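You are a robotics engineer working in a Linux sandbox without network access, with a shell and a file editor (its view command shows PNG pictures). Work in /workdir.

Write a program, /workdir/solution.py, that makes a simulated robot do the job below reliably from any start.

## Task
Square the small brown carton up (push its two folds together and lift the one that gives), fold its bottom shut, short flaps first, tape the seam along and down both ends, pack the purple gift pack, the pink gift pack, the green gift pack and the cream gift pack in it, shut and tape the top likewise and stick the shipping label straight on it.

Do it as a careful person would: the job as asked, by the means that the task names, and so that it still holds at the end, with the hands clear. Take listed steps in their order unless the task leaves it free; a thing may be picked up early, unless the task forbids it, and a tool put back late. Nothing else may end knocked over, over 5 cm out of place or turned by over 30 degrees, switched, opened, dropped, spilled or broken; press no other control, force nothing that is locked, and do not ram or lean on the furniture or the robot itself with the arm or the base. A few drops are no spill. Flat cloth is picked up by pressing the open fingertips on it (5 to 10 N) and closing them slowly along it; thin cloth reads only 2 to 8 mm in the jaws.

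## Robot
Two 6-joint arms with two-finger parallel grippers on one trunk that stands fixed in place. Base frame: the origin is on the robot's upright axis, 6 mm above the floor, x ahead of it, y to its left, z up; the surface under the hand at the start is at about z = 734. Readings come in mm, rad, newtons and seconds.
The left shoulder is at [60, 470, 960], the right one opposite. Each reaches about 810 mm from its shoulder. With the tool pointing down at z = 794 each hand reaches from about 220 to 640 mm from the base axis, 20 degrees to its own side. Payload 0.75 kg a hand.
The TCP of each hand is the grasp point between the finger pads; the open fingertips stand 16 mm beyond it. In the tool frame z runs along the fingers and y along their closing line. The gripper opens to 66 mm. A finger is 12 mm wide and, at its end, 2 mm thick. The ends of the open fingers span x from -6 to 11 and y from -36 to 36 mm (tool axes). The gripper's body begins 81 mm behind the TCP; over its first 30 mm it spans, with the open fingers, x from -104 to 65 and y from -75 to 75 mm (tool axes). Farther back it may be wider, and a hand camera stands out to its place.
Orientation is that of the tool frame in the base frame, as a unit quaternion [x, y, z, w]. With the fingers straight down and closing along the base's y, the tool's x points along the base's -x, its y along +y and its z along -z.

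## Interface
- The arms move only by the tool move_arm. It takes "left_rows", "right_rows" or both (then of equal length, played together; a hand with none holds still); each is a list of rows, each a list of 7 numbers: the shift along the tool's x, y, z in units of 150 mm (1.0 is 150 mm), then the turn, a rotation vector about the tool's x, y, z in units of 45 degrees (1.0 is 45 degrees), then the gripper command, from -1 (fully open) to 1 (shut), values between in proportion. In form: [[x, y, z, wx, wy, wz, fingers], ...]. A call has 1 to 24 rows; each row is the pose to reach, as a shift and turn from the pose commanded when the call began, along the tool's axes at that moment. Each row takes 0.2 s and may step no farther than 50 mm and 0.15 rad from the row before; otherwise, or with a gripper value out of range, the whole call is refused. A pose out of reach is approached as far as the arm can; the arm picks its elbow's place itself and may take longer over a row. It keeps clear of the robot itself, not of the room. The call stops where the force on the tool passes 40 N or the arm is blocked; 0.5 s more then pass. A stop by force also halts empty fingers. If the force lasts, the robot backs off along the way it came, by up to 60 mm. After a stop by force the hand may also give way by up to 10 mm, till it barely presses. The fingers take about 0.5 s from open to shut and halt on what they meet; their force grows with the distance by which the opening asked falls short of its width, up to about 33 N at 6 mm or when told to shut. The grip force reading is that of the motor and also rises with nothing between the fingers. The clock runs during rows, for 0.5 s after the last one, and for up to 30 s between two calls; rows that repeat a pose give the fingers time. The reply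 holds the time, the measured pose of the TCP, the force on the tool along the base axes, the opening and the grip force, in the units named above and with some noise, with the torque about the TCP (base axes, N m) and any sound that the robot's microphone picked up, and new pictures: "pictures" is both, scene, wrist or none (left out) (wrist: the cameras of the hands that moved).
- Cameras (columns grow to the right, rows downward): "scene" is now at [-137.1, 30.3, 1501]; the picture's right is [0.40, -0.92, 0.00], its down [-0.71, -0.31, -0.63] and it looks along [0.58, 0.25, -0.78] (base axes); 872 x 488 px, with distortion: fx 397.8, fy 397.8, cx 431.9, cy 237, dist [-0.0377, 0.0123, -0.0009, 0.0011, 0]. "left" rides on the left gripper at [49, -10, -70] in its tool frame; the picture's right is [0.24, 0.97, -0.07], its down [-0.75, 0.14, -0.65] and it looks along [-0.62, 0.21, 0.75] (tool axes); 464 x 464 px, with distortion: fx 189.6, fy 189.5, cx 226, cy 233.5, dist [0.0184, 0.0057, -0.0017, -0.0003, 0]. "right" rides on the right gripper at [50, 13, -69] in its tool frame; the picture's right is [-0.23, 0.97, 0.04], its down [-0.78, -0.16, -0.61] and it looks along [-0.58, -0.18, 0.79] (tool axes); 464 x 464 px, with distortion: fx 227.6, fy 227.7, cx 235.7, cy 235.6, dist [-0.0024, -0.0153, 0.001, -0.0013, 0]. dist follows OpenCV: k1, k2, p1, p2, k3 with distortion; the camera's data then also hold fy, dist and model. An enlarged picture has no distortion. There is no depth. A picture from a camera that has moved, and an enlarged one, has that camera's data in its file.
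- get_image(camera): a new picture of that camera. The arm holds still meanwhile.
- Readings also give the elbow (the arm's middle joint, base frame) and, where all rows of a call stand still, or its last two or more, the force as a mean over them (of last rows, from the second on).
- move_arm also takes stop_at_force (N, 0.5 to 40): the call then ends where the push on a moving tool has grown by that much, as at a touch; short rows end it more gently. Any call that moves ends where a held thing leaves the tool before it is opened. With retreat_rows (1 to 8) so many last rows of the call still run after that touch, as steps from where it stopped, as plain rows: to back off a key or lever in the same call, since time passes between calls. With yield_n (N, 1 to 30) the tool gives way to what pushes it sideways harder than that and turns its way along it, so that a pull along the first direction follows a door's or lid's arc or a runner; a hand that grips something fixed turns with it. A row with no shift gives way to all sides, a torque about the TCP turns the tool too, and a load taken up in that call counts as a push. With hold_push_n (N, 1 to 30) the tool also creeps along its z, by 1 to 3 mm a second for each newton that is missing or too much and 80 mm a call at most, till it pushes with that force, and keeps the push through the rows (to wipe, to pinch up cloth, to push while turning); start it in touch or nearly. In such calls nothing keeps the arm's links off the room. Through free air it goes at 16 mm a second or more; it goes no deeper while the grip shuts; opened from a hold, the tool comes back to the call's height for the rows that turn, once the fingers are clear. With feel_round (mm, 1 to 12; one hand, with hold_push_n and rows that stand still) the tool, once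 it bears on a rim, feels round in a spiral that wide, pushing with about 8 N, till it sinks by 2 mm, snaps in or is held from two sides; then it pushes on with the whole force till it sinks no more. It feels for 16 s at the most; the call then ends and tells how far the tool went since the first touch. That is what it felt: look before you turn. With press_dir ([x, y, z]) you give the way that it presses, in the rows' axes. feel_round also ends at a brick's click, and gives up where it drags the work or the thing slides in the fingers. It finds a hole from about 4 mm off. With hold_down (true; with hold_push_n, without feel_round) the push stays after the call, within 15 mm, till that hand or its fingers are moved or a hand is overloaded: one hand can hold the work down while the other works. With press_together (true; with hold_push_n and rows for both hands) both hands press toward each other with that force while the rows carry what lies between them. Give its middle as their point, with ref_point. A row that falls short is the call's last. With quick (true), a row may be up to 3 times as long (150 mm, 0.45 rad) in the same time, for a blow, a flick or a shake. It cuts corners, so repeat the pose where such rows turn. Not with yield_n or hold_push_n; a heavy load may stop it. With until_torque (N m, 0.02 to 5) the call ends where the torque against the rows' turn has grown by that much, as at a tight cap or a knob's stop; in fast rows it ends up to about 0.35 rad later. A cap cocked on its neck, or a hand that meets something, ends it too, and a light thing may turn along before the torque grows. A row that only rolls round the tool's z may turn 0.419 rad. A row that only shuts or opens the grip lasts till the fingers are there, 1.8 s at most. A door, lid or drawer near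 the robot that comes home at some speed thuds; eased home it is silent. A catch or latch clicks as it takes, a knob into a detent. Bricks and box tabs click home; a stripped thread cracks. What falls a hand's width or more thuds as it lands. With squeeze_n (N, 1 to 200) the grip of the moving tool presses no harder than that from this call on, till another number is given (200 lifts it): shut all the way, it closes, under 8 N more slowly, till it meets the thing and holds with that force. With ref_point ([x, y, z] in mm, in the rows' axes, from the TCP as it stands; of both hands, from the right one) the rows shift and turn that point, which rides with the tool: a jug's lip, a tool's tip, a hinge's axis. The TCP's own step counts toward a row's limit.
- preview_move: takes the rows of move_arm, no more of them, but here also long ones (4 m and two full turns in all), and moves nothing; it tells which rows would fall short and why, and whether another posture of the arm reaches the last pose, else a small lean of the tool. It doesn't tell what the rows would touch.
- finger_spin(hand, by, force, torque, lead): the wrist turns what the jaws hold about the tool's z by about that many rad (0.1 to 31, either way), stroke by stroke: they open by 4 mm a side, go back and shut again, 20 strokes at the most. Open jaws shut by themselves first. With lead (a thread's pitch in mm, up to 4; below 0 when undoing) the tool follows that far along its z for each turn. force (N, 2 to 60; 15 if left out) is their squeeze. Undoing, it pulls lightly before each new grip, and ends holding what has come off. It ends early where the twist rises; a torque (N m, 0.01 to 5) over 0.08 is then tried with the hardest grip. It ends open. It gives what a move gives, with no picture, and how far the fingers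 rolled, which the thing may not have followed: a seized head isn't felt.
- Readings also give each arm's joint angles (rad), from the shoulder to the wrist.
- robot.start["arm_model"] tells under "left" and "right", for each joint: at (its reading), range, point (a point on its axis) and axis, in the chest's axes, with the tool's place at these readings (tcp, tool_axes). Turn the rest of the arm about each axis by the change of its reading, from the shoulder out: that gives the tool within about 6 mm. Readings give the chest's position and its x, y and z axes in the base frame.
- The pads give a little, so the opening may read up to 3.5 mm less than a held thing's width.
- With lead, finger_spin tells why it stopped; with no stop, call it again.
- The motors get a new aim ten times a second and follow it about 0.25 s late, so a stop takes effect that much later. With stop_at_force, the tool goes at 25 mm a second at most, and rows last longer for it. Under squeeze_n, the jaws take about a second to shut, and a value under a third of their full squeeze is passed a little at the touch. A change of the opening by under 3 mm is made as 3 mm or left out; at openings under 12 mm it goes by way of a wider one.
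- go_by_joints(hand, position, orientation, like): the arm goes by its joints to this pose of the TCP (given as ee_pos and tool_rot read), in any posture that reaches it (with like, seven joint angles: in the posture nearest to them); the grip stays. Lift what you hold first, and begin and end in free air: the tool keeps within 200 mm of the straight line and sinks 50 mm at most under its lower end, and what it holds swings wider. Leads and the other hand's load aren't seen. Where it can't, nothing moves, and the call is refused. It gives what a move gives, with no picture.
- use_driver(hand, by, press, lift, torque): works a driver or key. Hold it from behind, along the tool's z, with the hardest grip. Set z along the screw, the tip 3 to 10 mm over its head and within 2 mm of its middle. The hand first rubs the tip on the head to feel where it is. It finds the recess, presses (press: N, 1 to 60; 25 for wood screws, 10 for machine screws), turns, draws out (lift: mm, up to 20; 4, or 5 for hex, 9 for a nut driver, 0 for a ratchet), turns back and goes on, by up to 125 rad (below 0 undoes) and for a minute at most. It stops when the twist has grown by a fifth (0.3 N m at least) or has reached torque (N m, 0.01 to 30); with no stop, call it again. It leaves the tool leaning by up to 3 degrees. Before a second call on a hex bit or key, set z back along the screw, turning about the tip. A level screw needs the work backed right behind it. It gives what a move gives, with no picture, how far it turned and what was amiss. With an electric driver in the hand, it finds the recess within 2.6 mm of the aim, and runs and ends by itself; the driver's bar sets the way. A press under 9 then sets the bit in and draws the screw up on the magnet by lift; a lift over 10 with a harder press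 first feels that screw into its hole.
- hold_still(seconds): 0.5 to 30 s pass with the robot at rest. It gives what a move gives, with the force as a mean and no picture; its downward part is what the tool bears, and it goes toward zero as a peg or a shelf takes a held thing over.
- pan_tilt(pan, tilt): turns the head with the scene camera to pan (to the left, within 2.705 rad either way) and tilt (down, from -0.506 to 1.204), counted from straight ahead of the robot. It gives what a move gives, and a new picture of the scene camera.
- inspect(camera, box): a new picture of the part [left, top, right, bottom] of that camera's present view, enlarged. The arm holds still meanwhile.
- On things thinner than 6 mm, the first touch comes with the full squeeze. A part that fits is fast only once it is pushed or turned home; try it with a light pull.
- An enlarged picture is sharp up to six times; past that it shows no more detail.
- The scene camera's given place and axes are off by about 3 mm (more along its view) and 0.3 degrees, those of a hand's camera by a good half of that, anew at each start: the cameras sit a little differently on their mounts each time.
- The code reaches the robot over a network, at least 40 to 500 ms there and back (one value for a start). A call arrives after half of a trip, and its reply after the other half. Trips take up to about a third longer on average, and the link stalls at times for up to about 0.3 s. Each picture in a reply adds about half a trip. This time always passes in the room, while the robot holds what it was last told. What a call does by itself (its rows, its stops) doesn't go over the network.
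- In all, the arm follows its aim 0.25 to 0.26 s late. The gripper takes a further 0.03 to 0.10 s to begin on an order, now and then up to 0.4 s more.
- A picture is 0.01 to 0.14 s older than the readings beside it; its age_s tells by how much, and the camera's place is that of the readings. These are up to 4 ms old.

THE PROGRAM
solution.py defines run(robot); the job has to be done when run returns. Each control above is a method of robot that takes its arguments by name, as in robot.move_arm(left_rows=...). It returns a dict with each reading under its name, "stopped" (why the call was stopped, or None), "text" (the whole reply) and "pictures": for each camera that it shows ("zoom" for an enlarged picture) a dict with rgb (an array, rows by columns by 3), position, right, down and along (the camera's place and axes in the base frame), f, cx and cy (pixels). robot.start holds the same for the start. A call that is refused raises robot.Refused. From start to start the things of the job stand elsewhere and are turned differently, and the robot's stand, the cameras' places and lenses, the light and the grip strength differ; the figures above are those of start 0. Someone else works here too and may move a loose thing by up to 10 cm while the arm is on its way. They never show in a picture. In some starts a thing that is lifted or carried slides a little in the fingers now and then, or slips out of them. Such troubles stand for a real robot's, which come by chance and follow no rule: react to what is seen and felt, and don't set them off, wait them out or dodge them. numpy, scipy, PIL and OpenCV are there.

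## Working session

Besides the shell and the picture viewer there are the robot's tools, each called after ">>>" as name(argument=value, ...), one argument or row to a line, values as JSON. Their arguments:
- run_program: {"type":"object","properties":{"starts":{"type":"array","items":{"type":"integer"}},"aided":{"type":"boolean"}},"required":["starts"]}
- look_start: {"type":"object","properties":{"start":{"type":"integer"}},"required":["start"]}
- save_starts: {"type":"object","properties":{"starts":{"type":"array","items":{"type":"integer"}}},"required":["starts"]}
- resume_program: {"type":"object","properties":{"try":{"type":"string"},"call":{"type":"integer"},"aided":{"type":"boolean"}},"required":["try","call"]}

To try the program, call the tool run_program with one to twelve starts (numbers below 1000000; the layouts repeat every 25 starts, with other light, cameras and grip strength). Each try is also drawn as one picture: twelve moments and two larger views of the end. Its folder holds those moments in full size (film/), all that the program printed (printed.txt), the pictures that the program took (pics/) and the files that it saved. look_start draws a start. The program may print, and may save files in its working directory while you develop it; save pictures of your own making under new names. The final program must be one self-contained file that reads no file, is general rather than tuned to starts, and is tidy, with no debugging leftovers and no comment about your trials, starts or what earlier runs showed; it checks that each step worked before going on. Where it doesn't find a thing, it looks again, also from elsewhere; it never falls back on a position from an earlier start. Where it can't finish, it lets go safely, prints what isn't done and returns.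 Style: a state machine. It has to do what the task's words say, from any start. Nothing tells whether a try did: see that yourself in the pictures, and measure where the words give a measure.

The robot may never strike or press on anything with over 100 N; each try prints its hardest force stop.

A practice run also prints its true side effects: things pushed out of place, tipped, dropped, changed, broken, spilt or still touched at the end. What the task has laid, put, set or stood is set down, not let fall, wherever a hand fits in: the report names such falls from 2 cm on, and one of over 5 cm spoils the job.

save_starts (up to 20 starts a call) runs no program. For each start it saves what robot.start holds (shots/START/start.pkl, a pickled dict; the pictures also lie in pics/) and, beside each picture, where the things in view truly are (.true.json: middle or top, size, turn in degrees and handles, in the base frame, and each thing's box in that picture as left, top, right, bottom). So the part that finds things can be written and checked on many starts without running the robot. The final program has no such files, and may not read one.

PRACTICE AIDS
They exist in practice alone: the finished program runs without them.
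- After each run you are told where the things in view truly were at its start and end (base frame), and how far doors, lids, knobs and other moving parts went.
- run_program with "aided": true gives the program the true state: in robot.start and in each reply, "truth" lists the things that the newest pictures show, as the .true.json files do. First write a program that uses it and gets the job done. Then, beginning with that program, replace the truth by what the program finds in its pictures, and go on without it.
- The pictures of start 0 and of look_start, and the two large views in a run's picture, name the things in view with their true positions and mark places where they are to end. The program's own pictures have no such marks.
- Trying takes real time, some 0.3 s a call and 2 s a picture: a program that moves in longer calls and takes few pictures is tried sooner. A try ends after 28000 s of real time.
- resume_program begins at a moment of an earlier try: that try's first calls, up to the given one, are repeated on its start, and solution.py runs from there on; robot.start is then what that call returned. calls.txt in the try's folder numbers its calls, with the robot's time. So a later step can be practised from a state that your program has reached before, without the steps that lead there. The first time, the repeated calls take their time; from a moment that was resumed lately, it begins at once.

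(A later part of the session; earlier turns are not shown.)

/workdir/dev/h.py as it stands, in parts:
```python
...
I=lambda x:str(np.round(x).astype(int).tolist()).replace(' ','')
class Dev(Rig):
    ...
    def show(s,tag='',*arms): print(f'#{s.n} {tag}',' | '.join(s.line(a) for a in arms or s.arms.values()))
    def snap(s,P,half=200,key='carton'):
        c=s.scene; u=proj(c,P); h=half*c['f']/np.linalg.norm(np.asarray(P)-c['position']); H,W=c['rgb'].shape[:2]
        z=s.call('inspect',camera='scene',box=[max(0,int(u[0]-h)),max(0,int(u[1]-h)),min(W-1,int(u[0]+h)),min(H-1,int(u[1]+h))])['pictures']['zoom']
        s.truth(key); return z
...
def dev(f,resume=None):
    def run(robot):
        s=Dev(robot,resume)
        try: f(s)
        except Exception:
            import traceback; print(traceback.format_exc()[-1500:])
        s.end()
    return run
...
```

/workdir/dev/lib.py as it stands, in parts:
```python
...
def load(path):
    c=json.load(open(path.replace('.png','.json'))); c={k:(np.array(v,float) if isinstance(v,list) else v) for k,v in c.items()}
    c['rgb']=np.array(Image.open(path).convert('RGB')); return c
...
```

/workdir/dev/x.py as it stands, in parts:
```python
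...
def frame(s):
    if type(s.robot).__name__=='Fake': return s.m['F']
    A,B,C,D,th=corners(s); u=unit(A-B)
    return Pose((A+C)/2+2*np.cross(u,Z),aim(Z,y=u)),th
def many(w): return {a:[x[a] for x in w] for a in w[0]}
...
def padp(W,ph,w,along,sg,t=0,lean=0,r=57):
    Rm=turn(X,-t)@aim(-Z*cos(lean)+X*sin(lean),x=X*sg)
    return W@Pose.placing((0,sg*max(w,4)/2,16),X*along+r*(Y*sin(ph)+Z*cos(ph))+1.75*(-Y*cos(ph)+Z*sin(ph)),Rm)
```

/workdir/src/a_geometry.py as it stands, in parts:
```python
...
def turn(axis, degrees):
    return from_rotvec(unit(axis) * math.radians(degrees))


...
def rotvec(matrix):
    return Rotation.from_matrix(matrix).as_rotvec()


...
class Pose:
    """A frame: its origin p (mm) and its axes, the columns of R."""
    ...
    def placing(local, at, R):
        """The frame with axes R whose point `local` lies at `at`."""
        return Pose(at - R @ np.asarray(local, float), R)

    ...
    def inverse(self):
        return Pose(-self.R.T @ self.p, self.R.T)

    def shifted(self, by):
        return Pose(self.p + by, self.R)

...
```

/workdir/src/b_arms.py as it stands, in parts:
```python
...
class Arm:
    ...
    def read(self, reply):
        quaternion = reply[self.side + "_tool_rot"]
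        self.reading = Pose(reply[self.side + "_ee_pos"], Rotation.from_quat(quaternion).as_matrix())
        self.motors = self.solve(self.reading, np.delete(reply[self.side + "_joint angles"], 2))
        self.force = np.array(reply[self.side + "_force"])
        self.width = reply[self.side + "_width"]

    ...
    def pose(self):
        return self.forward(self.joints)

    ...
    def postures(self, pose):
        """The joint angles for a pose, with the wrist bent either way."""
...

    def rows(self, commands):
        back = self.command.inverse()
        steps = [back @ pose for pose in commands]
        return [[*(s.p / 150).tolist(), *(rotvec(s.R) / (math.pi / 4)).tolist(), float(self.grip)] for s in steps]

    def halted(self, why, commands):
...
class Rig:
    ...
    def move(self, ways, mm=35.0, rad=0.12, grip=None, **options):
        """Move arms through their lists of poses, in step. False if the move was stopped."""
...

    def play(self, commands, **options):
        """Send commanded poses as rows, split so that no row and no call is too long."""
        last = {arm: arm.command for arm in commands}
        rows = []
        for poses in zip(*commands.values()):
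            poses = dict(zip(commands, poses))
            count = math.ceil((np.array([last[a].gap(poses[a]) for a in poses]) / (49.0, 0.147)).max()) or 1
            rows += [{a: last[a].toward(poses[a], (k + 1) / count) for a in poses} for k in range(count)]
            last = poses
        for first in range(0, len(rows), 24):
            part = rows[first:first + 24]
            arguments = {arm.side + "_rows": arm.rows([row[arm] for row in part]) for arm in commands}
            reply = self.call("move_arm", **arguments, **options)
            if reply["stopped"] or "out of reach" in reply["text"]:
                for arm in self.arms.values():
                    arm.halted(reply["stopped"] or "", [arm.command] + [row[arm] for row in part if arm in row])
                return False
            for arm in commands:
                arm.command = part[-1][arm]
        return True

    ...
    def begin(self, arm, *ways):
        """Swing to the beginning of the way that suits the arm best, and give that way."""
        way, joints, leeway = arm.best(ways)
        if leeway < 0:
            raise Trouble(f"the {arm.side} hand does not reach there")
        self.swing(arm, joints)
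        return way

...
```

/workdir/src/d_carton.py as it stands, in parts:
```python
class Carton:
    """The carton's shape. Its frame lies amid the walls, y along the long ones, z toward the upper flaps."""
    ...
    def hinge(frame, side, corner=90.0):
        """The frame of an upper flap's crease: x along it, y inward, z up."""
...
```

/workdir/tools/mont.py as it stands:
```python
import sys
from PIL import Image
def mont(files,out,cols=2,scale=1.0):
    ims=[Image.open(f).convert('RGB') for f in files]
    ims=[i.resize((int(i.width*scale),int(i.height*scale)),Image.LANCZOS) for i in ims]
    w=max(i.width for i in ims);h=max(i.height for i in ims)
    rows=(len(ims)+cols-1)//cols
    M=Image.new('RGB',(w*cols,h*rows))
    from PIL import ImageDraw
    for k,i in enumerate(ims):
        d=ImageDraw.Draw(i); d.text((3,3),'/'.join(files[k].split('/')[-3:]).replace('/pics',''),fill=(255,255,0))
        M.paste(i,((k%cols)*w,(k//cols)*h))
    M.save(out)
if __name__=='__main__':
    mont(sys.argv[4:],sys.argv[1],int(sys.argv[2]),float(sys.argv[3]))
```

```bash
cd /workdir && cat dev/x.py && cat solution.py && cat tools/o.sh tools/f.sh tools/v.sh tools/dry.py
```

```text
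"""experiment helpers"""
from h import *
TIP=(0,0,16)
def wall(F,k,th=90,z=None):
    """hinge frame of wall k: x along, y inward, z up"""
    e=vec(sin(th),-cos(th),0); nl=np.cross(e,Z)
    p,y,h={'l':(120*Y,nl,47),'r':(-120*Y,-nl,47),'f':(-85*e,X,50.5),'b':(85*e,-X,50.5)}[k]
    return F@Pose(p-2*y+Z*h,aim(Z,y=y))
def pinch(W,along,up,lean=0,sg=1):
    return W@Pose.placing(TIP,vec(along,0,up),aim(-Z*cos(lean)+X*sin(lean),x=X*sg))
def push(W,ph,r=60,along=0,t=None,sg=1):
    t=float(np.interp(ph,[0,90,130],[45,15,0])) if t is None else t
    return W@Pose.placing((5*sg,0,16),X*along+r*(Y*sin(ph)+Z*cos(ph))+2*(-Y*cos(ph)+Z*sin(ph)),aim(-Z*cos(t)+Y*sin(t),x=Y*sg))
def frame(s):
    if type(s.robot).__name__=='Fake': return s.m['F']
    A,B,C,D,th=corners(s); u=unit(A-B)
    return Pose((A+C)/2+2*np.cross(u,Z),aim(Z,y=u)),th
def many(w): return {a:[x[a] for x in w] for a in w[0]}
def opening(s):
    L,R=s.left,s.right
    t=s.T['small brown carton']; c=vec(*t['centre']); c[2]-=1.5; u=-turn(Z,t['yaw'])@X; v=np.cross(u,Z); s.m['z']=c[2]
    c=c-v*35; A=c+120*u; B=c-120*u; C=B-170*u
    def PL(p,t): return Pose.placing((-6,0,16),p,aim(-Z*cos(t)-u*sin(t),x=-u))
    def PR(p,t): return Pose.placing((0,-34,16),p,aim(-Z*cos(t)+u*sin(t),y=u))
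    pl=A+u*30; pr=C-u*20
    s.move({L:[PL(pl+Z*120,20),PL(pl+Z*15,20)],R:[PR(pr+Z*120,17),PR(pr+Z*15,17)]})
    s.touch(L,-Z*30); s.touch(R,-Z*30)
    zl=(L.pose@(-6,0,16))[2]; zr=(R.pose@(0,-34,16))[2]
    pl[2]=zl+1.5; pr[2]=zr+1.5
    s.move({L:[PL(pl,20),PL(pl-u*18,20)],R:[PR(pr,17),PR(pr+u*20,17)]},mm=5)
    for k in range(9):
        s.play({L:[L.command.shifted(-u*3)],R:[R.command.shifted(u*3+Z*(8 if k<2 else 0))]})
        if (L.force-R.force)@u>44: break
    l0,r0=L.command,R.command
    def at(th):
        k=min(1,th/30)
        return {L:l0.shifted(u*14*k), R:r0.shifted(170*(u*(1-cos(th))+Z*(sin(th)-sin(3)))-u*12*k)}
    s.play(many([at(t) for t in (5,8,11,15,20,25,30)])); s.snap(B+Z*60)
    pl=L.pose@(-6,0,16); pl[2]=zl+3
    e=lambda th:-u*cos(th)+Z*sin(th)
    s.move(many([{L:PL(pl,20+(th-30)*.15),R:PR(B+r*e(th)-u*2,t)} for th,r,t in((40,160,17),(50,155,20),(60,150,27),(70,140,35),(80,130,43),(90,125,48),(97,125,48))]),mm=15); s.show(); s.snap(B+Z*60)
    def fork(d,sl,lean):
        z=u*cos(sl)-Z*sin(sl)
        return Pose.placing(TIP,A-z*d,aim(z*cos(lean)+v*sin(lean),y=u*sin(sl)+Z*cos(sl)))
    s.move({R:[fork(300,29,0),fork(355,22,20)]},mm=12); s.show(); s.snap(B+Z*60)
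    s.move({L:[L.pose.shifted(Z*100+u*40),L.pose.shifted(Z*330+u*120)]}); s.fingers(R,SHUT); s.show('',R); s.snap(B+Z*60)
    z=u*cos(22)-Z*sin(22); K=Pose(A-z*205+v*35,aim(-v,y=z)); G=K.inverse()@R.pose
    mid=A-u*205+v*35; K1=Pose(mid+Z*200,aim(-v,y=u)); K2=Pose(mid+Z*200,aim(Z,y=u))
    s.move({R:[K1@G,K2@G]},mm=15); s.show('',R); s.snap(mid+Z*200,250)
    s.move({R:K2.shifted(-Z*65)@G},mm=8); s.snap(mid+Z*140,250); s.fingers(R,OPEN); s.move({R:R.pose.shifted(-u*90+Z*30)},mm=10); s.snap(mid+Z*140,250); s.m['F']=K2.shifted(-Z*63),29
def square(s,M):
    L,R=s.left,s.right
    F0,th=frame(s); F=Pose(M)
    def two(F,t,up): return {L:pinch(wall(F,'l',t),-12,30+up),R:pinch(wall(F,'r',t),-12,30+up,sg=-1)}
    s.move({R:R.pose.shifted(Z*120)})
    for a in (L,R): s.begin(a,[two(F0,th,80)[a],two(F,130,0)[a]])
    s.snap(M); F0,th=frame(s); s.move(two(F0,th,70),grip=-.1); s.move(two(F0,th,0),mm=15); s.move(two(F0,th,0),grip=SHUT); s.fingers(R,SHUT); s.show()
    s.move(many([two(F0,th,12),two(F0.toward(F,.5),60,12),two(F,95,12),two(F,130,12),two(F,110,12),two(F,90,12)]),mm=15)
    s.move(two(F,90,-3),mm=5); s.snap(M)
    s.move(two(F,90,0),grip=0); s.move(two(F,90,80)); s.m['F']=F,90; s.snap(M)
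def shorts(s,deep=160):
    L,R=s.left,s.right
    F,th=frame(s); W={L:wall(F,'l',th),R:wall(F,'r',th)}
    at=lambda a,r=62,up=0:{k:push(W[k],a,r).shifted(Z*up) for k in W}
    for k in W: s.begin(k,[at(-40,up=80)[k],at(0)[k],at(90)[k],at(deep)[k]])
    s.move(many([at(-40),at(-10)]),grip=OPEN)
    s.move(many([at(a) for a in (0,15,30)]),mm=8); s.snap(F.p)
    s.move(many([at(a) for a in (45,60,75,90)]),mm=8); s.show(); s.snap(F.p)
    s.move(many([at(a) for a in np.linspace(100,deep,5)]),mm=8); s.show(); s.snap(F.p)
    s.move(many([at(120),at(90),at(60),at(45,up=80)])); s.snap(F.p)
def folding(W,ph,w,along,sg,t,r=52):
    """outer finger's tip on the flap; w opening; t lean of the tool (+ = with the flap)"""
    Rm=aim(-Z*cos(t)-Y*sin(t),x=X*sg)
    return W@Pose.placing((0,sg*w/2,16),X*along+r*(Y*sin(ph)+Z*cos(ph))+2*Y+2*(-Y*cos(ph)+Z*sin(ph)),Rm)
def glide(s,a,way,**k):
    """way: (pose,width) pairs"""
    for p,w in way: 
        if not s.move({a:p},grip=1-w/33,**k): return False
    return True
def fold(s,a,W,along,sg,deep,r0=30):
    P=lambda ph,w,t,r:(folding(W,ph,max(w,4),along,sg,t,r),w)
    glide(s,a,[P(15,0,15,r0)],mm=6,rad=.05); s.snap(W.p)
    glide(s,a,[P(20,12,10,r0+3),P(26,24,3,r0+8),P(33,36,-5,r0+14),P(42,44,-12,52)],mm=6,rad=.05); s.snap(W.p)
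    s.move({a:[P(ph,44,-12,55)[0] for ph in (55,70,85,90)]},mm=8); s.show('',a); s.snap(W.p)
    if deep>90:
        s.move({a:[P(ph,44,np.interp(ph,[90,140],[-12,3]),55)[0] for ph in np.linspace(100,deep,5)]},mm=8); s.show('',a); s.snap(W.p)
        s.move({a:[P(120,44,0,55)[0],P(90,44,-10,50)[0]]})
    s.move({a:[P(50,44,-15,60)[0],P(10,44,-15,120)[0]]}); s.snap(W.p)
def poke(W,ph,r,along,t,sg=1):
    """shut fingertips on the flap's outer face"""
    return W@Pose.placing((5*sg,0,16),X*along+r*(Y*sin(ph)+Z*cos(ph))+2*Y+2*(-Y*cos(ph)+Z*sin(ph)),aim(-Z*cos(t)+Y*sin(t),x=Y*sg))
def short(s,a,deep):
    L,R=s.left,s.right; o=L if a is R else R; k=1 if a is R else -1
    F,th=frame(s); W=wall(F,a.side[0],th)
    gs=[pinch(wall(F,'f',th),-k*60,45,k*25,sg) for sg in(1,-1)]
    s.move({o:s.begin(o,*[[g.shifted(Z*80),g] for g in gs])},mm=20,grip=-.1); s.fingers(o,SHUT); s.show('',o)
    w=[poke(W,-25,75,-k*64,35).shifted(Z*60),poke(W,-20,75,-k*64,35)]+[poke(W,p,70,-k*64,35-p/6) for p in(0,20,40,55)]
    s.begin(a,w); s.snap(F.p); s.move({a:w[:2]},grip=SHUT); s.move({a:w[2:4]},mm=8); s.snap(F.p); s.move({a:w[4:]},mm=8); s.show(); s.snap(F.p)
    W=wall(F,a.side[0],90)
    s.move({a:[poke(W,70,68,-k*30,20),poke(W,85,65,0,15)]+[poke(W,p,62,0,np.interp(p,[90,130],[15,0])) for p in np.linspace(100,deep,4)]},mm=8); s.show(); s.snap(F.p)
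    s.move({a:[poke(W,100,60,0,10),poke(W,60,60,0,20),poke(W,10,150,0,20)]}); s.fingers(o,-.1); s.move({o:o.pose.shifted(Z*90)}); s.snap(F.p)
def cal1(s):
    s.right.zero=np.radians([.3,.7,-.7,-2,1.6,-1.4]); s.left.zero=np.radians([-.8,-.7,1.2,2.9,-2.5,1.5])
def square2(s,M,up=55,al=10):
    L,R=s.left,s.right
    F0,th=frame(s); F=Pose(M)
    def two(F,t,h): return {L:pinch(wall(F,'l',t),-al,up+h),R:pinch(wall(F,'r',t),al,up+h,sg=-1)}
    s.move({R:R.pose.shifted(Z*120)})
    for a in (L,R): s.begin(a,[two(F0,th,60)[a],two(F,130,0)[a]])
    s.snap(M); F0,th=frame(s); s.move(two(F0,th,50),grip=-.1); s.move(two(F0,th,0),mm=15); s.move(two(F0,th,0),grip=SHUT); s.fingers(R,SHUT); s.show(); assert 1<R.width<5
    s.move(many([two(F0,th,12),two(F0.toward(F,.5),60,12),two(F,95,12),two(F,132,12)]),mm=15); s.snap(M)
    s.move(many([two(F,110,12),two(F,92,12),two(F,92,-2)]),mm=10); s.m['F']=F,92; s.show(); s.snap(M)
def pad(s,a,W,along,sg,r=57):
    P=lambda ph,w,t=0:folding(W,ph,max(w,4),along,sg,t,r)
    for w in (14,28,44): s.move({a:P(0,w)},grip=1-w/33)
    s.snap(W.p)
    for p in (20,45,75): s.move({a:[P(q,44,-q/6) for q in (p-15,p)]},mm=8); s.show('',a); s.snap(W.p)
def state(s):
    s.call('get_image',camera='scene'); t=s.T['small brown carton']
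    th=[x['now'] if 'back' not in x['name'] else 180-x['now'] for x in s.new if x['name'].endswith('wall') and 'brown' in x['name']]
    return t,(th+[-1])[0]
def opening(s):
    L,R=s.left,s.right
    t=s.T['small brown carton']; c=vec(*t['centre']); c[2]-=1.5; u=-turn(Z,t['yaw'])@X; v=np.cross(u,Z); s.m['z']=c[2]
    c=c-v*25; A=c+120*u; C=c-290*u
    def PL(p,t=20): return Pose.placing((2,-2,16),p,aim(-Z*cos(t)-u*sin(t),y=u))
    def PR(p,t=15): return Pose.placing((2,-33,16),p,aim(-Z*cos(t)+u*sin(t),y=u))
    pl=A+u*10; pr=C-u*10; L.grip=SHUT
    s.move({L:[PL(pl+Z*120),PL(pl+Z*12)],R:[PR(pr+Z*120),PR(pr+Z*12)]})
    s.touch(L,-Z*30); s.touch(R,-Z*30)
    pl=L.pose@(2,-2,16); zr=(R.pose@(2,-33,16))[2]; print(pl[2],zr)
    s.play({L:[L.command.shifted(-Z*5)]})
    pr[2]=zr+7.5
    s.move({R:PR(pr+Z*10)}); s.move({R:PR(pr+u*6)},mm=5); s.settle({R:PR(pr+u*6)},1); s.move({R:PR(pr+u*22)},mm=5)
    for k in range(14):
        P=(L.force-R.force)@u/2
        if P>8: break
        s.play({R:[R.command.shifted(u*3)]})
    print('h',(R.pose@(2,-33,16))[2]-zr)
    A=A+u*((L.pose@(2,-2,16)-A)@u); B=A-240*u
    s.play({R:[R.command.shifted(Z*z) for z in (10,20,26)]})
    for k in range(10):
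        P=(L.force-R.force)@u/2
        if P>27: break
        s.play({L:[L.command.shifted(-u*2.5)],R:[R.command.shifted(u*2.5)]})
    s.show(); s.snap(B+Z*60)
    e=lambda th:-u*cos(th)+Z*sin(th)
    way=[PR(B+Z*3+160*e(th)-e(th+90)*2,np.interp(th,[30,90],[15,48])) for th in (12,16,20,25,30,40,50,60,70,80,90,97)]
    s.move({R:way[:5],L:[PL(pl-Z*5)]*5},mm=10); s.show(); s.snap(B+Z*60)
    s.move({R:way[5:],L:[PL(pl-Z*5,20+k) for k in range(7)]},mm=15); s.show(); s.snap(B+Z*60)
    def fork(d,sl,lean):
        z=u*cos(sl)-Z*sin(sl)
        return Pose.placing(TIP,A-z*d,aim(z*cos(lean)+v*sin(lean),y=u*sin(sl)+Z*cos(sl)))
    s.move({R:[fork(300,29,0),fork(355,22,20)]},mm=12); s.show(); s.snap(B+Z*60)
    s.move({L:[L.pose.shifted(Z*100+u*40),L.pose.shifted(Z*330+u*120)]}); s.fingers(R,SHUT); s.show('',R); s.snap(B+Z*60)
    z=u*cos(22)-Z*sin(22); K=Pose(A-z*205+v*25,aim(-v,y=z)); G=K.inverse()@R.pose
    mid=A-u*205+v*25; K1=Pose(mid+Z*200,aim(-v,y=u)); K2=Pose(mid+Z*200,aim(Z,y=u))
    s.move({R:[K1@G,K2@G]},mm=15); s.show('',R); s.snap(mid+Z*200,250)
    s.move({R:K2.shifted(-Z*65)@G},mm=8); s.fingers(R,OPEN); s.move({R:R.pose.shifted(-u*90+Z*30)},mm=10); s.snap(mid+Z*140,250); s.m['F']=K2.shifted(-Z*63),29
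def squeeze(s,tl=18,tr=12,probe=True):
    L,R=s.left,s.right
    t,_=state(s); c=vec(*t['centre']); c[2]=735.6; u=-turn(Z,t['yaw'])@X; v=np.cross(u,Z)
    c=c-v*20; A=c+120*u; C=c-290*u
    def PL(p,t=tl): return Pose.placing((2,-2,16),p,aim(-Z*cos(t)-u*sin(t),y=u))
    def PR(p,t=tr): return Pose.placing((2,2,16),p,aim(-Z*cos(t)+u*sin(t),y=u))
    pl=A+u*8; pr=C-u*8
    s.move({L:[PL(pl+Z*70),PL(pl+Z*12)],R:[PR(pr+Z*70),PR(pr+Z*12)]},grip=SHUT)
    s.touch(L,-Z*30); s.touch(R,-Z*30)
    pl=L.pose@(2,-2,16); zr=(R.pose@(2,2,16))[2]
    s.play({L:[L.command.shifted(-Z*4)]})
    pr[2]=zr+2.5
    s.move({R:[PR(pr),PR(pr+u*16)]},mm=5)
    for k in range(14):
        P=(L.force-R.force)@u/2
        if P>10: break
        s.play({R:[R.command.shifted(u*3)]})
    h=(R.pose@(2,2,16))[2]-zr; o=[]; C0=R.pose@(2,2,16); l0=L.command
    A=A+u*((L.pose@(2,-2,16)-A)@u); B=A-240*u
    s.play({R:[R.command.shifted(Z*z+u*z*.3) for z in (8,16,22,26)]})
    for k in range(10):
        P=(L.force-R.force)@u/2; t,th=state(s); o.append(f"P{P:.0f}:{th:.0f}/t{t['tilt']}")
        if th>3.5 or P>28: break
        if not s.play({L:[L.command.shifted(-u*2.5)],R:[R.command.shifted(u*2.5)]}): break
    print((tl,tr),'z %.1f %.1f'%(pl[2],zr),'hl %.1f hr %.1f'%((L.pose@(2,-2,16))[2]-pl[2],h),*o)
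    if probe or th<3.5:
        s.move({R:R.pose.shifted(-Z*12-u*5)},mm=5); s.move({L:[PL(pl+Z*5),PL(pl+Z*70)],R:[PR(pr),PR(pr+Z*70)]},mm=15); return False
    e=lambda th:-u*cos(th)+Z*sin(th)
    B=C0+170*u; r=169
    for t in (10,18,27,36,45,54,63):
        s.play({R:R.commands([PR(B+r*e(t))]),L:[L.command.toward(l0,.5)]}); f=R.force@e(t); r+=np.clip((f-9)/3,-3,4); print(t,'%.0f %.0f'%(f,r),end=' | ')
    s.snap(B+Z*60); top=B+r*e(56)
    s.move({R:[PR(B+(r-d)*e(t),17) for t,d in ((74,4),(86,14),(99,22))],L:[PL(pl-Z*3,tl+k) for k in (2,5,8)]},mm=15); s.show(); s.snap(B+Z*60)
    s.move({R:[PR(B+155*e(75)),PR(B+165*e(55)),PR(B+170*e(40)),PR(B+174*e(25)),PR(B+175*e(25)-u*40+Z*10),PR(B+175*e(25)-u*50+Z*80)]},mm=20); s.move({L:[L.pose.shifted(Z*100+u*30),L.pose.shifted(Z*300+u*100)]}); s.snap(B+Z*60)
    return state(s)[1]>22
def stand(s):
    L,R=s.left,s.right
    t,th=state(s); c=vec(*t['centre']); c[2]=735.6+3.5; u=-turn(Z,t['yaw'])@X; v=np.cross(u,Z)
    if type(s.robot).__name__=='Fake': th=29
    A=c+120*u; C=c-120*u+170*(-u*cos(th)+Z*sin(th)); z=unit(A-C); n=np.cross(v,z)
    def fork(p,sl): return Pose.placing(TIP,p-v*20,aim((u*cos(sl)-Z*sin(sl))*cos(20)+v*sin(20),y=u*sin(sl)+Z*cos(sl)))
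    zz=u*cos(20)-Z*sin(20)
    s.move({R:[fork(C-z*50+Z*35,30),fork(C+z*30+Z*10,28),fork(A-zz*368,20)]},mm=15,grip=OPEN); s.fingers(R,SHUT); s.show('',R); s.snap(c)
    K=Pose(A-zz*205,aim(-v,y=zz)); G=K.inverse()@R.pose
    mid=A-u*205; K1=Pose(mid+Z*200,aim(-v,y=u)); K2=Pose(mid+Z*200,aim(Z,y=u))
    s.move({R:[K1@G,K2@G]},mm=15); s.show('',R); s.snap(mid+Z*200,250)
    s.move({R:K2.shifted(-Z*68)@G},mm=8); s.fingers(R,OPEN); s.move({R:R.pose.shifted(-u*90+Z*30)},mm=10); s.snap(mid+Z*140,250); s.m['F']=K2.shifted(-Z*63),29
def padp(W,ph,w,along,sg,t=0,lean=0,r=57):
    Rm=turn(X,-t)@aim(-Z*cos(lean)+X*sin(lean),x=X*sg)
    return W@Pose.placing((0,sg*max(w,4)/2,16),X*along+r*(Y*sin(ph)+Z*cos(ph))+1.75*(-Y*cos(ph)+Z*sin(ph)),Rm)
import sys; sys.path.insert(0,'/workdir/dev')
from x import *
def f(s):
    L,R=s.left,s.right; M=vec(380,10,872); F=Pose(M)
    W={a:Carton.hinge(F,a.side,91) for a in(L,R)}; sg={L:1,R:-1}
    P=lambda ph,w,r=57:{a:padp(W[a],ph,w,-10*sg[a],sg[a],-min(ph,90)/3,-sg[a]*ph/12,r) for a in W}
    for w in (14,28,40): s.move(P(0,w),grip=1-w/33)
    for p in (30,60,95): s.move(many([P(q,40) for q in (p-20,p-10,p)]),mm=8); s.show(); s.snap(M)
    s.move(many([P(70,40),P(45,40),P(30,40,130)])); s.snap(M)
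    F,th=frame(s); Wf,Wb=Carton.hinge(F,'front',th),Carton.hinge(F,'back',th)
    s.move({a:a.pose.shifted(Y*80*sg[a]) for a in W})
    g=s.begin(L,*[[padp(Wf,0,0,-40,k,0,35,r) for r in(130,55)] for k in(1,-1)]); s.move({L:g}); s.fingers(L,SHUT)
    Q=lambda ph,r=65:padp(Wb,ph,40,-40,1,0,35,r)
    s.move({R:s.begin(R,[Q(-5,130),Q(-10)])})
    for p in (15,30,60): s.move({R:[Q(p-10),Q(p)]},mm=6); s.show(); s.snap(M)
run=dev(f,('037',56))
#!/bin/bash
cd /workdir; R=${R:-$(ls -d runs/*_start* | tail -1)}
if [ "$1" = q ]; then cat $R/out.txt; else sed 's/ q\[[^]]*\]//g' $R/out.txt; fi | sed 's/ [a-z][bt]f=-\?[0-3]\b//g' | sed "s/ [bl]w=[0-9]*//g"
#!/bin/bash
# f.sh from to : calls of the newest run
cd /workdir; R=${R:-$(ls -d runs/*_start* | tail -1)}
awk -v a=$1 -v b=$2 '/^#/{n=substr($1,2)+0} n>=a&&n<=b' $R/full.txt | grep -v -E 'inspect|get_image' | sed 's/ q\[[^]]*\]//g;s/ move_arm//;s/ t=[0-9.]*//;s/ w6[0-9.]*//g;s/(the readings.*//' | cut -c1-150
#!/bin/bash
# v.sh cols scale [glob...]  montage of the newest run's own pictures
cd /workdir; R=${R:-$(ls -d runs/*_start* | tail -1)}; c=$1; sc=$2; shift; shift
if [ $# = 0 ]; then f=$(ls $R/my/*.png); else f=""; for a in "$@"; do f="$f $(ls $R/my/$a*.png)"; done; fi
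rm -f v/a.png; python3 tools/mont.py v/a.png $c $sc $f
"""kinematic dry run of solution.py (dev scripts): catches python errors and reach problems"""
import sys,os,re,pickle,json,glob,tempfile,importlib.util
sys.path.insert(0,'/workdir/dev'); import h; from h import *
src=open('/workdir/solution.py').read()
m=re.search(r"dev\(\w+,\('(\d+)',(\d+)\)",src); start=int(sys.argv[1]) if len(sys.argv)>1 else 1
st=pickle.load(open(f'/workdir/shots/{start}/start.pkl','rb')); truth=json.load(open(f'/workdir/shots/{start}/pics/000_scene.true.json'))['things']
class Fake:
    class Refused(Exception): pass
    def __init__(s):
        s.start=dict(st,truth=truth); s.a={k:Arm(k,st) for k in('left','right')}; s.truth=truth; s.n=0
        if m:
            d=pickle.loads(pickle.load(open(glob.glob(f'/workdir/runs/{m[1]}*/log.pkl')[0],'rb'))[int(m[2])]); s.a=d['arms']; s.truth=d['new']; s.start['truth']=[]; s.n=int(m[2])
    def rep(s,pic=None):
        s.n+=1; r=dict(stopped=None,text='time_s',pictures={},truth=s.truth,time_s=0)
        for k,a in s.a.items():
            r.update({k+'_ee_pos':a.command.p,k+'_tool_rot':Rotation.from_matrix(a.command.R).as_quat(),k+'_joint angles':np.insert(a.motors,2,0),k+'_force':[0,0,0],k+'_width':a.width,k+'_wrist_torque':[0,0,0]})
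        if pic: r['pictures'][pic]=st['pictures']['scene']
        return r
    def move_arm(s,**k):
        for n,a in s.a.items():
            c=a.command; bad=None
            for row in k.get(n+'_rows',[]):
                a.command=c@Pose(np.array(row[:3])*150,from_rotvec(np.array(row[3:6])*math.pi/4)); q=a.solve(a.command,a.motors)
                if min((q-a.LOW).min(),(a.HIGH-q).min())<0 or np.abs(q-a.motors).max()>.9: bad=q
                a.motors=q; a.width=max(3,33-33*row[6])
            if bad is not None: print(f'DRY #{s.n+1} {n} limit {I(np.degrees(bad))}',file=sys.__stdout__)
        return s.rep()
    def go_by_joints(s,hand,position,orientation,like=None):
        a=s.a[hand]; a.command=Pose(position,Rotation.from_quat(orientation).as_matrix()); a.motors=a.solve(a.command,a.motors if like is None else np.delete(like,2)); return s.rep()
    def hold_still(s,**k): return s.rep()
    def pan_tilt(s,**k): return s.rep('scene')
    def get_image(s,camera): return s.rep(camera)
    def inspect(s,**k): return s.rep('zoom')
os.chdir(tempfile.mkdtemp()); g={}; exec(compile(src,'solution.py','exec'),g); g['run'](Fake())
sys.stdout=sys.__stdout__; o=open('out.txt').read()
print(o[o.index('Traceback'):] if 'Traceback' in o else 'dry ok')
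if os.environ.get('V'): print('\n'.join(l for l in o.split('\n') if 'TRUTH' not in l))
import shutil; shutil.rmtree(os.getcwd())
```

```bash
cd /workdir && tools/o.sh && ls runs/038_start1/my && tools/v.sh 3 0.5 && nproc && free -g
```

```text
#60  l p[393,95,978] e[4,6,-20] F[5,-1,3] w41.4 | r p[392,-74,978] e[6,-7,-22] F[7,1,4] w41.4
#61 TRUTH [ [292,19,872] yaw -89.0 tilt 90] lbf=26 rbf=27 rw=84
#62  l p[393,78,967] e[4,8,-17] F[5,2,4] w41.4 | r p[392,-57,966] e[5,-7,-19] F[4,-1,4] w41.4
#63 TRUTH [ [292,17,872] yaw -89.0 tilt 90] lbf=57 rbf=59 rw=86
#64  l p[390,68,937] e[0,2,-14] F[4,-3,3] w40.3 | r p[388,-47,936] e[1,0,-16] F[5,3,4] w40.3
#65 TRUTH [ [290,15,872] yaw -89.0 tilt 90] lbf=97 rbf=101 rw=88
#67 TRUTH [ [289,16,872] yaw -89.0 tilt 90] lbf=50 rbf=52 rw=88
#74  l p[285,64,980] e[-2,-1,-3] F[-3,0,2] w2.2 | r p[431,-41,988] e[6,-4,-25] F[11,7,1] w41.1
#75 TRUTH [ [281,15,872] yaw -91.0 tilt 89] lbf=50 rbf=52 rw=88
#76  l p[282,63,980] e[-5,-2,-3] F[-4,0,7] w2.6 | r p[420,-42,989] e[13,-7,-19] F[13,7,3] w41.4
#77 TRUTH [ [275,14,872] yaw -94.0 tilt 89] bbf=4 fbf=4 ftf=4 lbf=50 rbf=52 rw=90
#78  l p[276,61,978] e[-11,-3,-4] F[-10,3,6] w3.0 | r p[411,-47,984] e[28,-12,0] F[22,4,9] w42.5
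#79 TRUTH [ [266,13,871] yaw -95.0 tilt 90] bbf=4 fbf=4 ftf=10 lbf=50 rbf=52 rw=90
061_zoom.json
061_zoom.png
063_zoom.json
063_zoom.png
065_zoom.json
065_zoom.png
067_zoom.json
067_zoom.png
075_zoom.json
075_zoom.png
077_zoom.json
077_zoom.png
079_zoom.json
079_zoom.png
2
               total        used        free      shared  buff/cache   available
Mem:               3           0           3           0           0           3
Swap:              0           0           0
```

View /workdir/v/a.png

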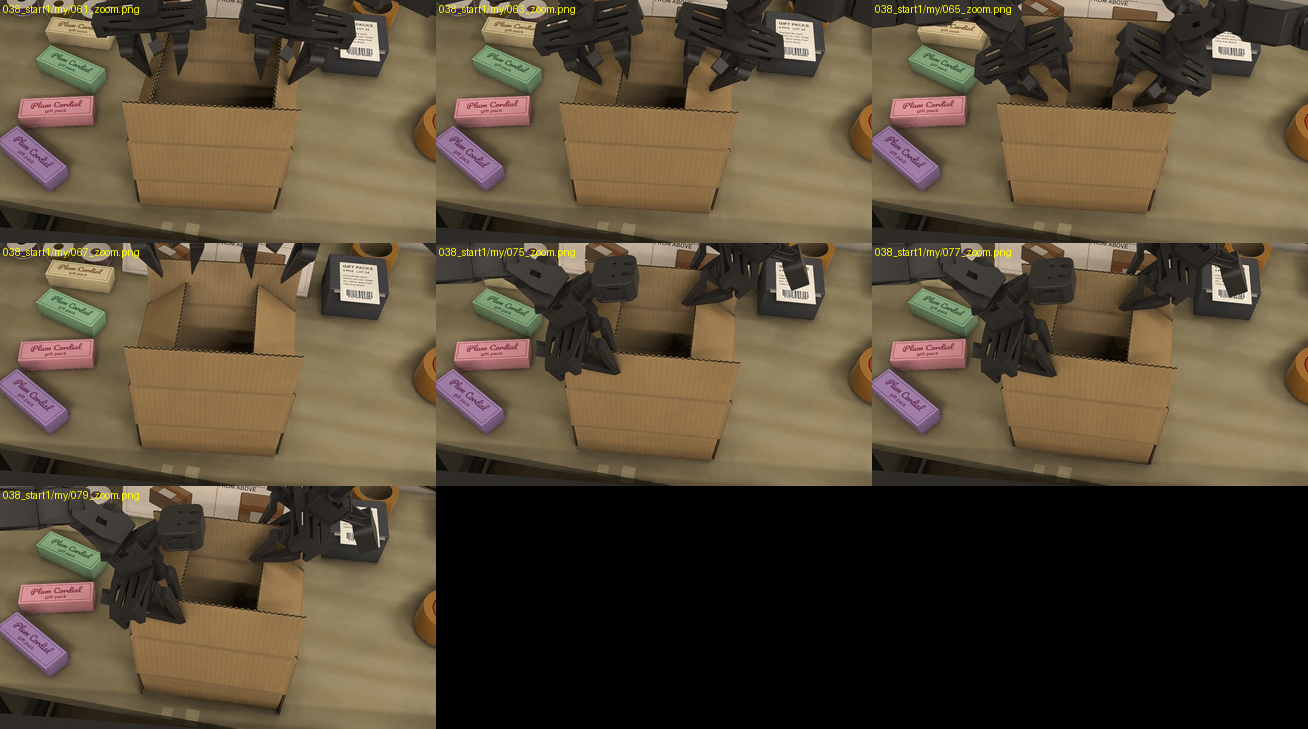

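View /workdir/start0/pics/000_scene.png

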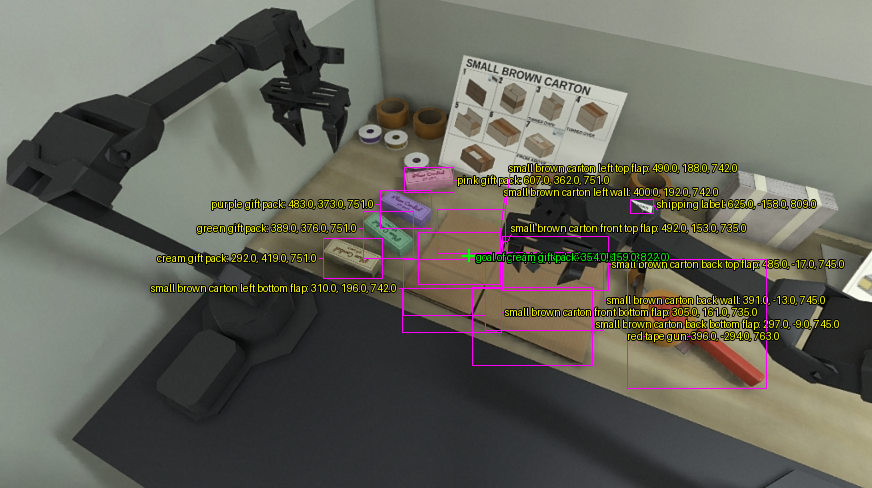

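```bash
cd /workdir && python3 - <<'E'
import re
p='src/b_arms.py'; t=open(p).read()
t=t.replace('''    def rows(self, commands):
        back = self.command.inverse()
        steps = [back @ pose for pose in commands]
        return [[*(s.p / 150).tolist(), *(rotvec(s.R) / (math.pi / 4)).tolist(), float(self.grip)] for s in steps]
''','''    def rows(self, commands, grips):
        back = self.command.inverse()
        steps = [back @ pose for pose in commands]
        return [[*(s.p / 150).tolist(), *(rotvec(s.R) / (math.pi / 4)).tolist(), float(g)] for s, g in zip(steps, grips)]
''')
t=t.replace('''    def play(self, commands, **options):''','''    def play(self, commands, ease=None, **options):''')
t=t.replace('''        for first in range(0, len(rows), 24):
            part = rows[first:first + 24]
            arguments = {arm.side + "_rows": arm.rows([row[arm] for row in part]) for arm in commands}
''','''        grips = {arm: np.linspace(arm.grip, arm.grip if ease is None else ease, len(rows) + 1)[1:] for arm in commands}
        for first in range(0, len(rows), 24):
            part = rows[first:first + 24]
            arguments = {arm.side + "_rows": arm.rows([row[arm] for row in part], grips[arm][first:]) for arm in commands}
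            for arm in commands:
                arm.grip = grips[arm][first + len(part) - 1]
''')
open(p,'w').write(t)
E
cat >> dev/x.py <<'E'
G=lambda w:1-w/33
def shorts2(s,F,th=91,deep=95):
    L,R=s.left,s.right
    W={a:Carton.hinge(F,a.side,th) for a in(L,R)}; sg={L:1,R:-1}
    P=lambda ph,w,r=57:{a:padp(W[a],ph,w,-10*sg[a],sg[a],-min(ph,90)/3,-sg[a]*ph/12,r) for a in W}
    s.move(P(0,40),ease=G(40),mm=3)
    s.move(many([P(q,40) for q in np.linspace(10,deep,9)]),mm=8); s.snap(F.p)
    s.move(many([P(70,40),P(45,40),P(30,40,130)]))
def strad(F,a,ph,gam,w,lam=38,r=48,s0=54,back=0):
    k=1 if a.side=='left' else -1
    z=vec(0,-k*sin(lam),-cos(lam)); Rm=turn(Y,-gam)@aim(z,x=Y*k)
    sy=-np.sign(Rm[0,1])
    return F@Pose.placing((5,sy*w/2,16+back),vec(85-s0,k*(120-r*sin(ph)+3.5*cos(ph)),47+r*cos(ph)+3.5*sin(ph)),Rm)
E
cat > solution.py <<'E'
import sys; sys.path.insert(0,'/workdir/dev')
from x import *
def f(s):
    L,R=s.left,s.right; M=vec(380,10,872); F=Pose(M)
    shorts2(s,F); s.snap(M)
    F,th=frame(s)
    P=lambda *x,**k:{a:strad(F,a,*x,**k) for a in(L,R)}
    s.move({L:L.pose.shifted(Y*80),R:R.pose.shifted(-Y*80)},grip=OPEN)
    for a in(L,R): s.begin(a,[P(30,0,66,back=90)[a],P(96,0,66)[a],P(96,50,30)[a]])
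    s.move(P(35,0,66),mm=15); s.snap(M)
    s.move(many([P(p,0,66) for p in(50,65,80,97)]),mm=6); s.show(); s.snap(M)
    s.move(many([P(97,g,66) for g in(10,20,30)]),mm=6,rad=.06); s.show(); s.snap(M)
    s.move(P(97,42,44),ease=G(44),mm=3,rad=.06); s.show(); s.snap(M)
    s.move(P(97,50,27),ease=G(27),mm=3,rad=.06); s.show(); s.snap(M)
    s.move(P(92,38,66),ease=OPEN,mm=5,rad=.06); s.snap(M)
    s.move(P(92,38,66,back=90),mm=15); s.snap(M)
run=dev(f,('037',56))
E
python3 tools/dry.py
```

```text
Traceback (most recent call last):
  File "/workdir/dev/h.py", line 55, in run
    try: f(s)
         ~^^^
  File "solution.py", line 9, in f
    for a in(L,R): s.begin(a,[P(30,0,66,back=90)[a],P(96,0,66)[a],P(96,50,30)[a]])
                   ~~~~~~~^^^^^^^^^^^^^^^^^^^^^^^^^^^^^^^^^^^^^^^^^^^^^^^^^^^^^^^^
  File "/workdir/src/b_arms.py", line 191, in begin
    raise Trouble(f"the {arm.side} hand does not reach there")
h.Trouble: the left hand does not reach there
```

```bash
cd /workdir && cat > /tmp/k.py <<'E'
import sys; sys.path.insert(0,'/workdir/dev')
from x import *
st=pickle.load(open('/workdir/shots/1/start.pkl','rb')); L,R=Arm('left',st),Arm('right',st)
def q(a,p): return ' '.join(I(np.degrees(x)) for x in a.postures(p))+' d%.0f'%np.linalg.norm(p.p-200*p.R[:,2]-a.shoulder)
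E
cat > /tmp/a.py <<'E'
exec(open('/tmp/k.py').read())
for z in (872,790):
  F=Pose((380,10,z))
  for lam in (38,):
    for x in ((30,0,66,lam,48,54,90),(96,0,66,lam),(96,25,66,lam),(96,50,30,lam)): print(x,q(L,strad(F,L,*x)),'|',q(R,strad(F,R,*x)))
E
python3 /tmp/a.py
```

```text
(30, 0, 66, 38, 48, 54, 90) [25,13,84,37,70,-74] [25,13,84,-143,-70,106] d489 | [27,15,81,36,69,-71] [27,15,81,-144,-69,109] d497
(96, 0, 66, 38) [34,26,86,40,52,-77] [34,26,86,-140,-52,103] d481 | [36,28,82,39,52,-74] [36,28,82,-141,-52,106] d492
(96, 25, 66, 38) [40,16,103,39,24,-90] [40,16,103,-141,-24,90] d422 | [42,18,99,35,24,-84] [42,18,99,-145,-24,96] d435
(96, 50, 30, 38) [49,12,120,-167,12,106] [49,12,120,13,-12,-74] d354 | [51,15,116,-156,11,96] [51,15,116,24,-11,-84] d369
(30, 0, 66, 38, 48, 54, 90) [25,16,94,41,59,-84] [25,16,94,-139,-59,96] d454 | [27,18,92,40,58,-81] [27,18,92,-140,-58,99] d462
(96, 0, 66, 38) [34,34,91,48,43,-88] [34,34,91,-132,-43,92] d466 | [36,35,87,47,43,-85] [36,35,87,-133,-43,95] d477
(96, 25, 66, 38) [40,25,107,70,16,-122] [40,25,107,-110,-16,58] d405 | [42,27,104,64,15,-115] [42,27,104,-116,-15,65] d418
(96, 50, 30, 38) [49,25,122,-174,26,113] [49,25,122,6,-26,-67] d345 | [51,26,118,-169,24,110] [51,26,118,11,-24,-70] d360
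```

```bash
cd /workdir && cat >> dev/x.py <<'E'
def strad(F,a,ph,gam,w,lam=52,r=48,s0=54,back=0,d=1):
    k=1 if a.side=='left' else -1
    z=vec(0,-k*sin(lam),-cos(lam)); Rm=turn(Y,d*gam)@aim(z,x=Y*k)
    sy=d*np.sign(Rm[0,1])
    return F@Pose.placing((5,sy*w/2,16+back),vec(d*(s0-85),k*(120-r*sin(ph)+3.5*cos(ph)),47+r*cos(ph)+3.5*sin(ph)),Rm)
E
sed -i 's/lam in (38,)/lam in (52,)/' /tmp/a.py; python3 /tmp/a.py; sed -i 's/P(97,42,44)/P(97,38,44)/;s/P(97,50,27)/P(97,45,27)/' solution.py; python3 tools/dry.py
```

```text
(30, 0, 66, 52, 48, 54, 90) [26,-10,122,58,57,-93] [26,-10,122,-122,-57,87] d344 | [29,-8,120,58,54,-91] [29,-8,120,-122,-54,89] d352
(96, 0, 66, 52) [41,9,120,76,38,-109] [41,9,120,-104,-38,71] d351 | [43,11,117,76,36,-106] [43,11,117,-104,-36,74] d364
(96, 25, 66, 52) [35,17,109,68,59,-84] [35,17,109,-112,-59,96] d398 | [37,18,106,69,57,-82] [37,18,106,-111,-57,98] d409
(96, 50, 30, 52) [30,30,96,70,77,-67] [30,30,96,-110,-77,113] d447 | [32,31,93,71,76,-65] [32,31,93,-109,-76,115] d457
(30, 0, 66, 52, 48, 54, 90) [26,-2,131,70,49,-112] [26,-2,131,-110,-49,68] d306 | [29,0,129,71,47,-111] [29,0,129,-109,-47,69] d314
(96, 0, 66, 52) [41,21,123,96,37,-133] [41,21,123,-84,-37,47] d338 | [43,23,120,96,35,-131] [43,23,120,-84,-35,49] d352
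(96, 25, 66, 52) [35,27,112,77,55,-99] [35,27,112,-103,-55,81] d387 | [37,29,109,77,54,-97] [37,29,109,-103,-54,83] d398
(96, 50, 30, 52) [30,40,97,73,74,-78] [30,40,97,-107,-74,102] d444 | [32,41,94,74,73,-76] [32,41,94,-106,-73,104] d454
dry ok
```

>>> resume_program(
  try="037_start1",
  call=56,
  aided=true,
)

```text
start 1: the program ran to its end; ended at 115 s after 22 calls; force stops 0; side effects: none; picture: runs/039_start1/film.png
truly, at the start (base frame, mm): small brown carton middle [378.0, 60.0, 737.0], turned -99.0 degrees; purple gift pack middle [364.0, 347.0, 752.0], turned -127.0 degrees; small brown carton inside top [334.0, 67.0, 824.0], turned -99.0 degrees; pink gift pack middle [479.0, 327.0, 752.0], turned -82.0 degrees; green gift pack middle [597.0, 325.0, 752.0], turned -115.0 degrees; cream gift pack middle [710.0, 328.0, 752.0], turned -96.0 degrees; shipping label middle [672.0, -265.0, 811.0], turned -93.0 degrees; small brown carton back wall middle [352.0, -108.0, 747.0], turned to 178.0 degrees (shut 90.0, open 0.0); small brown carton back bottom flap middle [260.0, -94.0, 747.0], turned to 0.0 degrees (shut 90.0, open 0.0); small brown carton back top flap middle [445.0, -122.0, 747.0], turned to 0.0 degrees (shut 90.0, open 0.0); small brown carton left wall middle [383.0, 95.0, 744.0], turned to 2.0 degrees (shut 90.0, open 0.0); small brown carton front bottom flap middle [285.0, 74.0, 737.0], turned to 0.0 degrees (shut 90.0, open 0.0); small brown carton front top flap middle [471.0, 46.0, 737.0], turned to 0.0 degrees (shut 90.0, open 0.0); small brown carton left bottom flap middle [294.0, 108.0, 744.0], turned to 0.0 degrees (shut 90.0, open 0.0); small brown carton left top flap middle [472.0, 81.0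, 744.0], turned to 0.0 degrees (shut 90.0, open 0.0); red tape gun middle [443.0, -438.0, 765.0], turned 4.0 degrees
truly, at the end (base frame, mm): small brown carton middle [318.0, 7.0, 872.0], turned -86.0 degrees; purple gift pack middle [364.0, 347.0, 752.0], turned -127.0 degrees; small brown carton inside top [405.0, 13.0, 917.0], turned -86.0 degrees; pink gift pack middle [479.0, 327.0, 752.0], turned -82.0 degrees; green gift pack middle [597.0, 325.0, 752.0], turned -115.0 degrees; cream gift pack middle [710.0, 328.0, 752.0], turned -96.0 degrees; shipping label middle [672.0, -265.0, 811.0], turned -93.0 degrees; small brown carton right bottom flap middle [411.0, -71.0, 930.0], turned to 74.8 degrees (shut 90.0, open 0.0); small brown carton left bottom flap middle [398.0, 88.0, 920.0], turned to 88.1 degrees (shut 90.0, open 0.0); small brown carton right wall middle [413.0, -112.0, 872.0], turned to 87.7 degrees (shut 90.0, open 0.0); small brown carton left wall middle [397.0, 131.0, 872.0], turned to 87.7 degrees (shut 90.0, open 0.0); small brown carton front bottom flap middle [331.0, 8.0, 964.0], turned to 17.1 degrees (shut 90.0, open 0.0); small brown carton back bottom flap middle [493.0, 12.0, 966.0], turned to -1.3 degrees (shut 90.0, open 0.0); small brown carton right top flap middle [412.0, -112.0, 782.0], turned to 0.1 degrees (shut 90.0, open 0.0); small brown carton left top flap middle [397.0, 131.0, 782.0], turned to -0.0 degrees (shut 90.0, open 0.0); small brown carton back wall middle [492.0, 12.0, 872.0], turned to 92.3 degrees (shut 90.0, open 0.0)
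truly, parts that move: small brown carton back wall turns from 90 (shut) to 0 (open) degrees: 178 at the start, 88.2 to 178 on the way, 92.3 at the end; small brown carton back bottom flap turns from 90 (shut) to 0 (open) degrees: 0 at the start, -1.4 to 0 on the way, -1.3 at the end; small brown carton back top flap turns from 90 (shut) to 0 (open) degrees: 0 at the start, 0 to 0 on the way, 0 at the end; small brown carton left wall turns from 90 (shut) to 0 (open) degrees: 2 at the start, 2 to 91.8 on the way, 87.7 at the end; small brown carton front bottom flap turns from 90 (shut) to 0 (open) degrees: 0 at the start, -1 to 39.7 on the way, 17.1 at the end; small brown carton front top flap turns from 90 (shut) to 0 (open) degrees: 0 at the start, 0 to 0.9 on the way, 0.1 at the end; small brown carton left bottom flap turns from 90 (shut) to 0 (open) degrees: 0 at the start, 0 to 99.7 on the way, 88.1 at the end; small brown carton left top flap turns from 90 (shut) to 0 (open) degrees: 0 at the start, 0 to 0 on the way, -0 at the end
```

```bash
cd /workdir && tools/o.sh && tools/v.sh 3 0.5
```

```text
#59 TRUTH [ [292,14,872] yaw -89.0 tilt 90] lbf=98 rbf=101 rw=88
#61 TRUTH [ [291,14,872] yaw -89.0 tilt 90] lbf=50 rbf=53 rw=87
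#66 TRUTH [ [291,14,872] yaw -89.0 tilt 90] lbf=50 rbf=53 rw=87
#67  l p[311,93,927] e[0,1,4] F[0,0,6] w65.9 | r p[314,-70,926] e[0,2,4] F[1,2,6] w65.9
#68 TRUTH [ [292,15,872] yaw -89.0 tilt 90] lbf=98 rbf=105 rw=88
#69  l p[324,92,941] e[-2,0,-1] F[-2,2,4] w65.9 | r p[325,-71,941] e[-5,0,-1] F[-7,-4,5] w65.9
#70 TRUTH [ [295,15,872] yaw -88.0 tilt 90] fbf=14 lbf=100 rbf=103 rw=88
#71  l p[339,92,941] e[-1,0,1] F[-5,3,7] w43.7 | r p[340,-70,941] e[-3,1,2] F[-6,-3,8] w43.7
#72 TRUTH [ [304,15,872] yaw -88.0 tilt 90] fbf=30 lbf=96 rbf=97 rw=88
#73   !! ['stopped in row 4 (right hand): the held thing left the tool; the commanded pose is now the measured one']
#73  l p[346,91,939] e[0,0,0] F[-1,3,6] w25.9 | r p[347,-69,940] e[0,0,0] F[0,-1,3] w25.5
#74 TRUTH [ [313,15,871] yaw -88.0 tilt 90] fbf=40 lbf=91 rbf=91 rw=88
#76 TRUTH [ [317,14,872] yaw -88.0 tilt 90] fbf=18 lbf=88 rbf=91 rw=88
#78 TRUTH [ [318,7,872] yaw -86.0 tilt 90] fbf=17 lbf=88 rbf=75 rw=88
```

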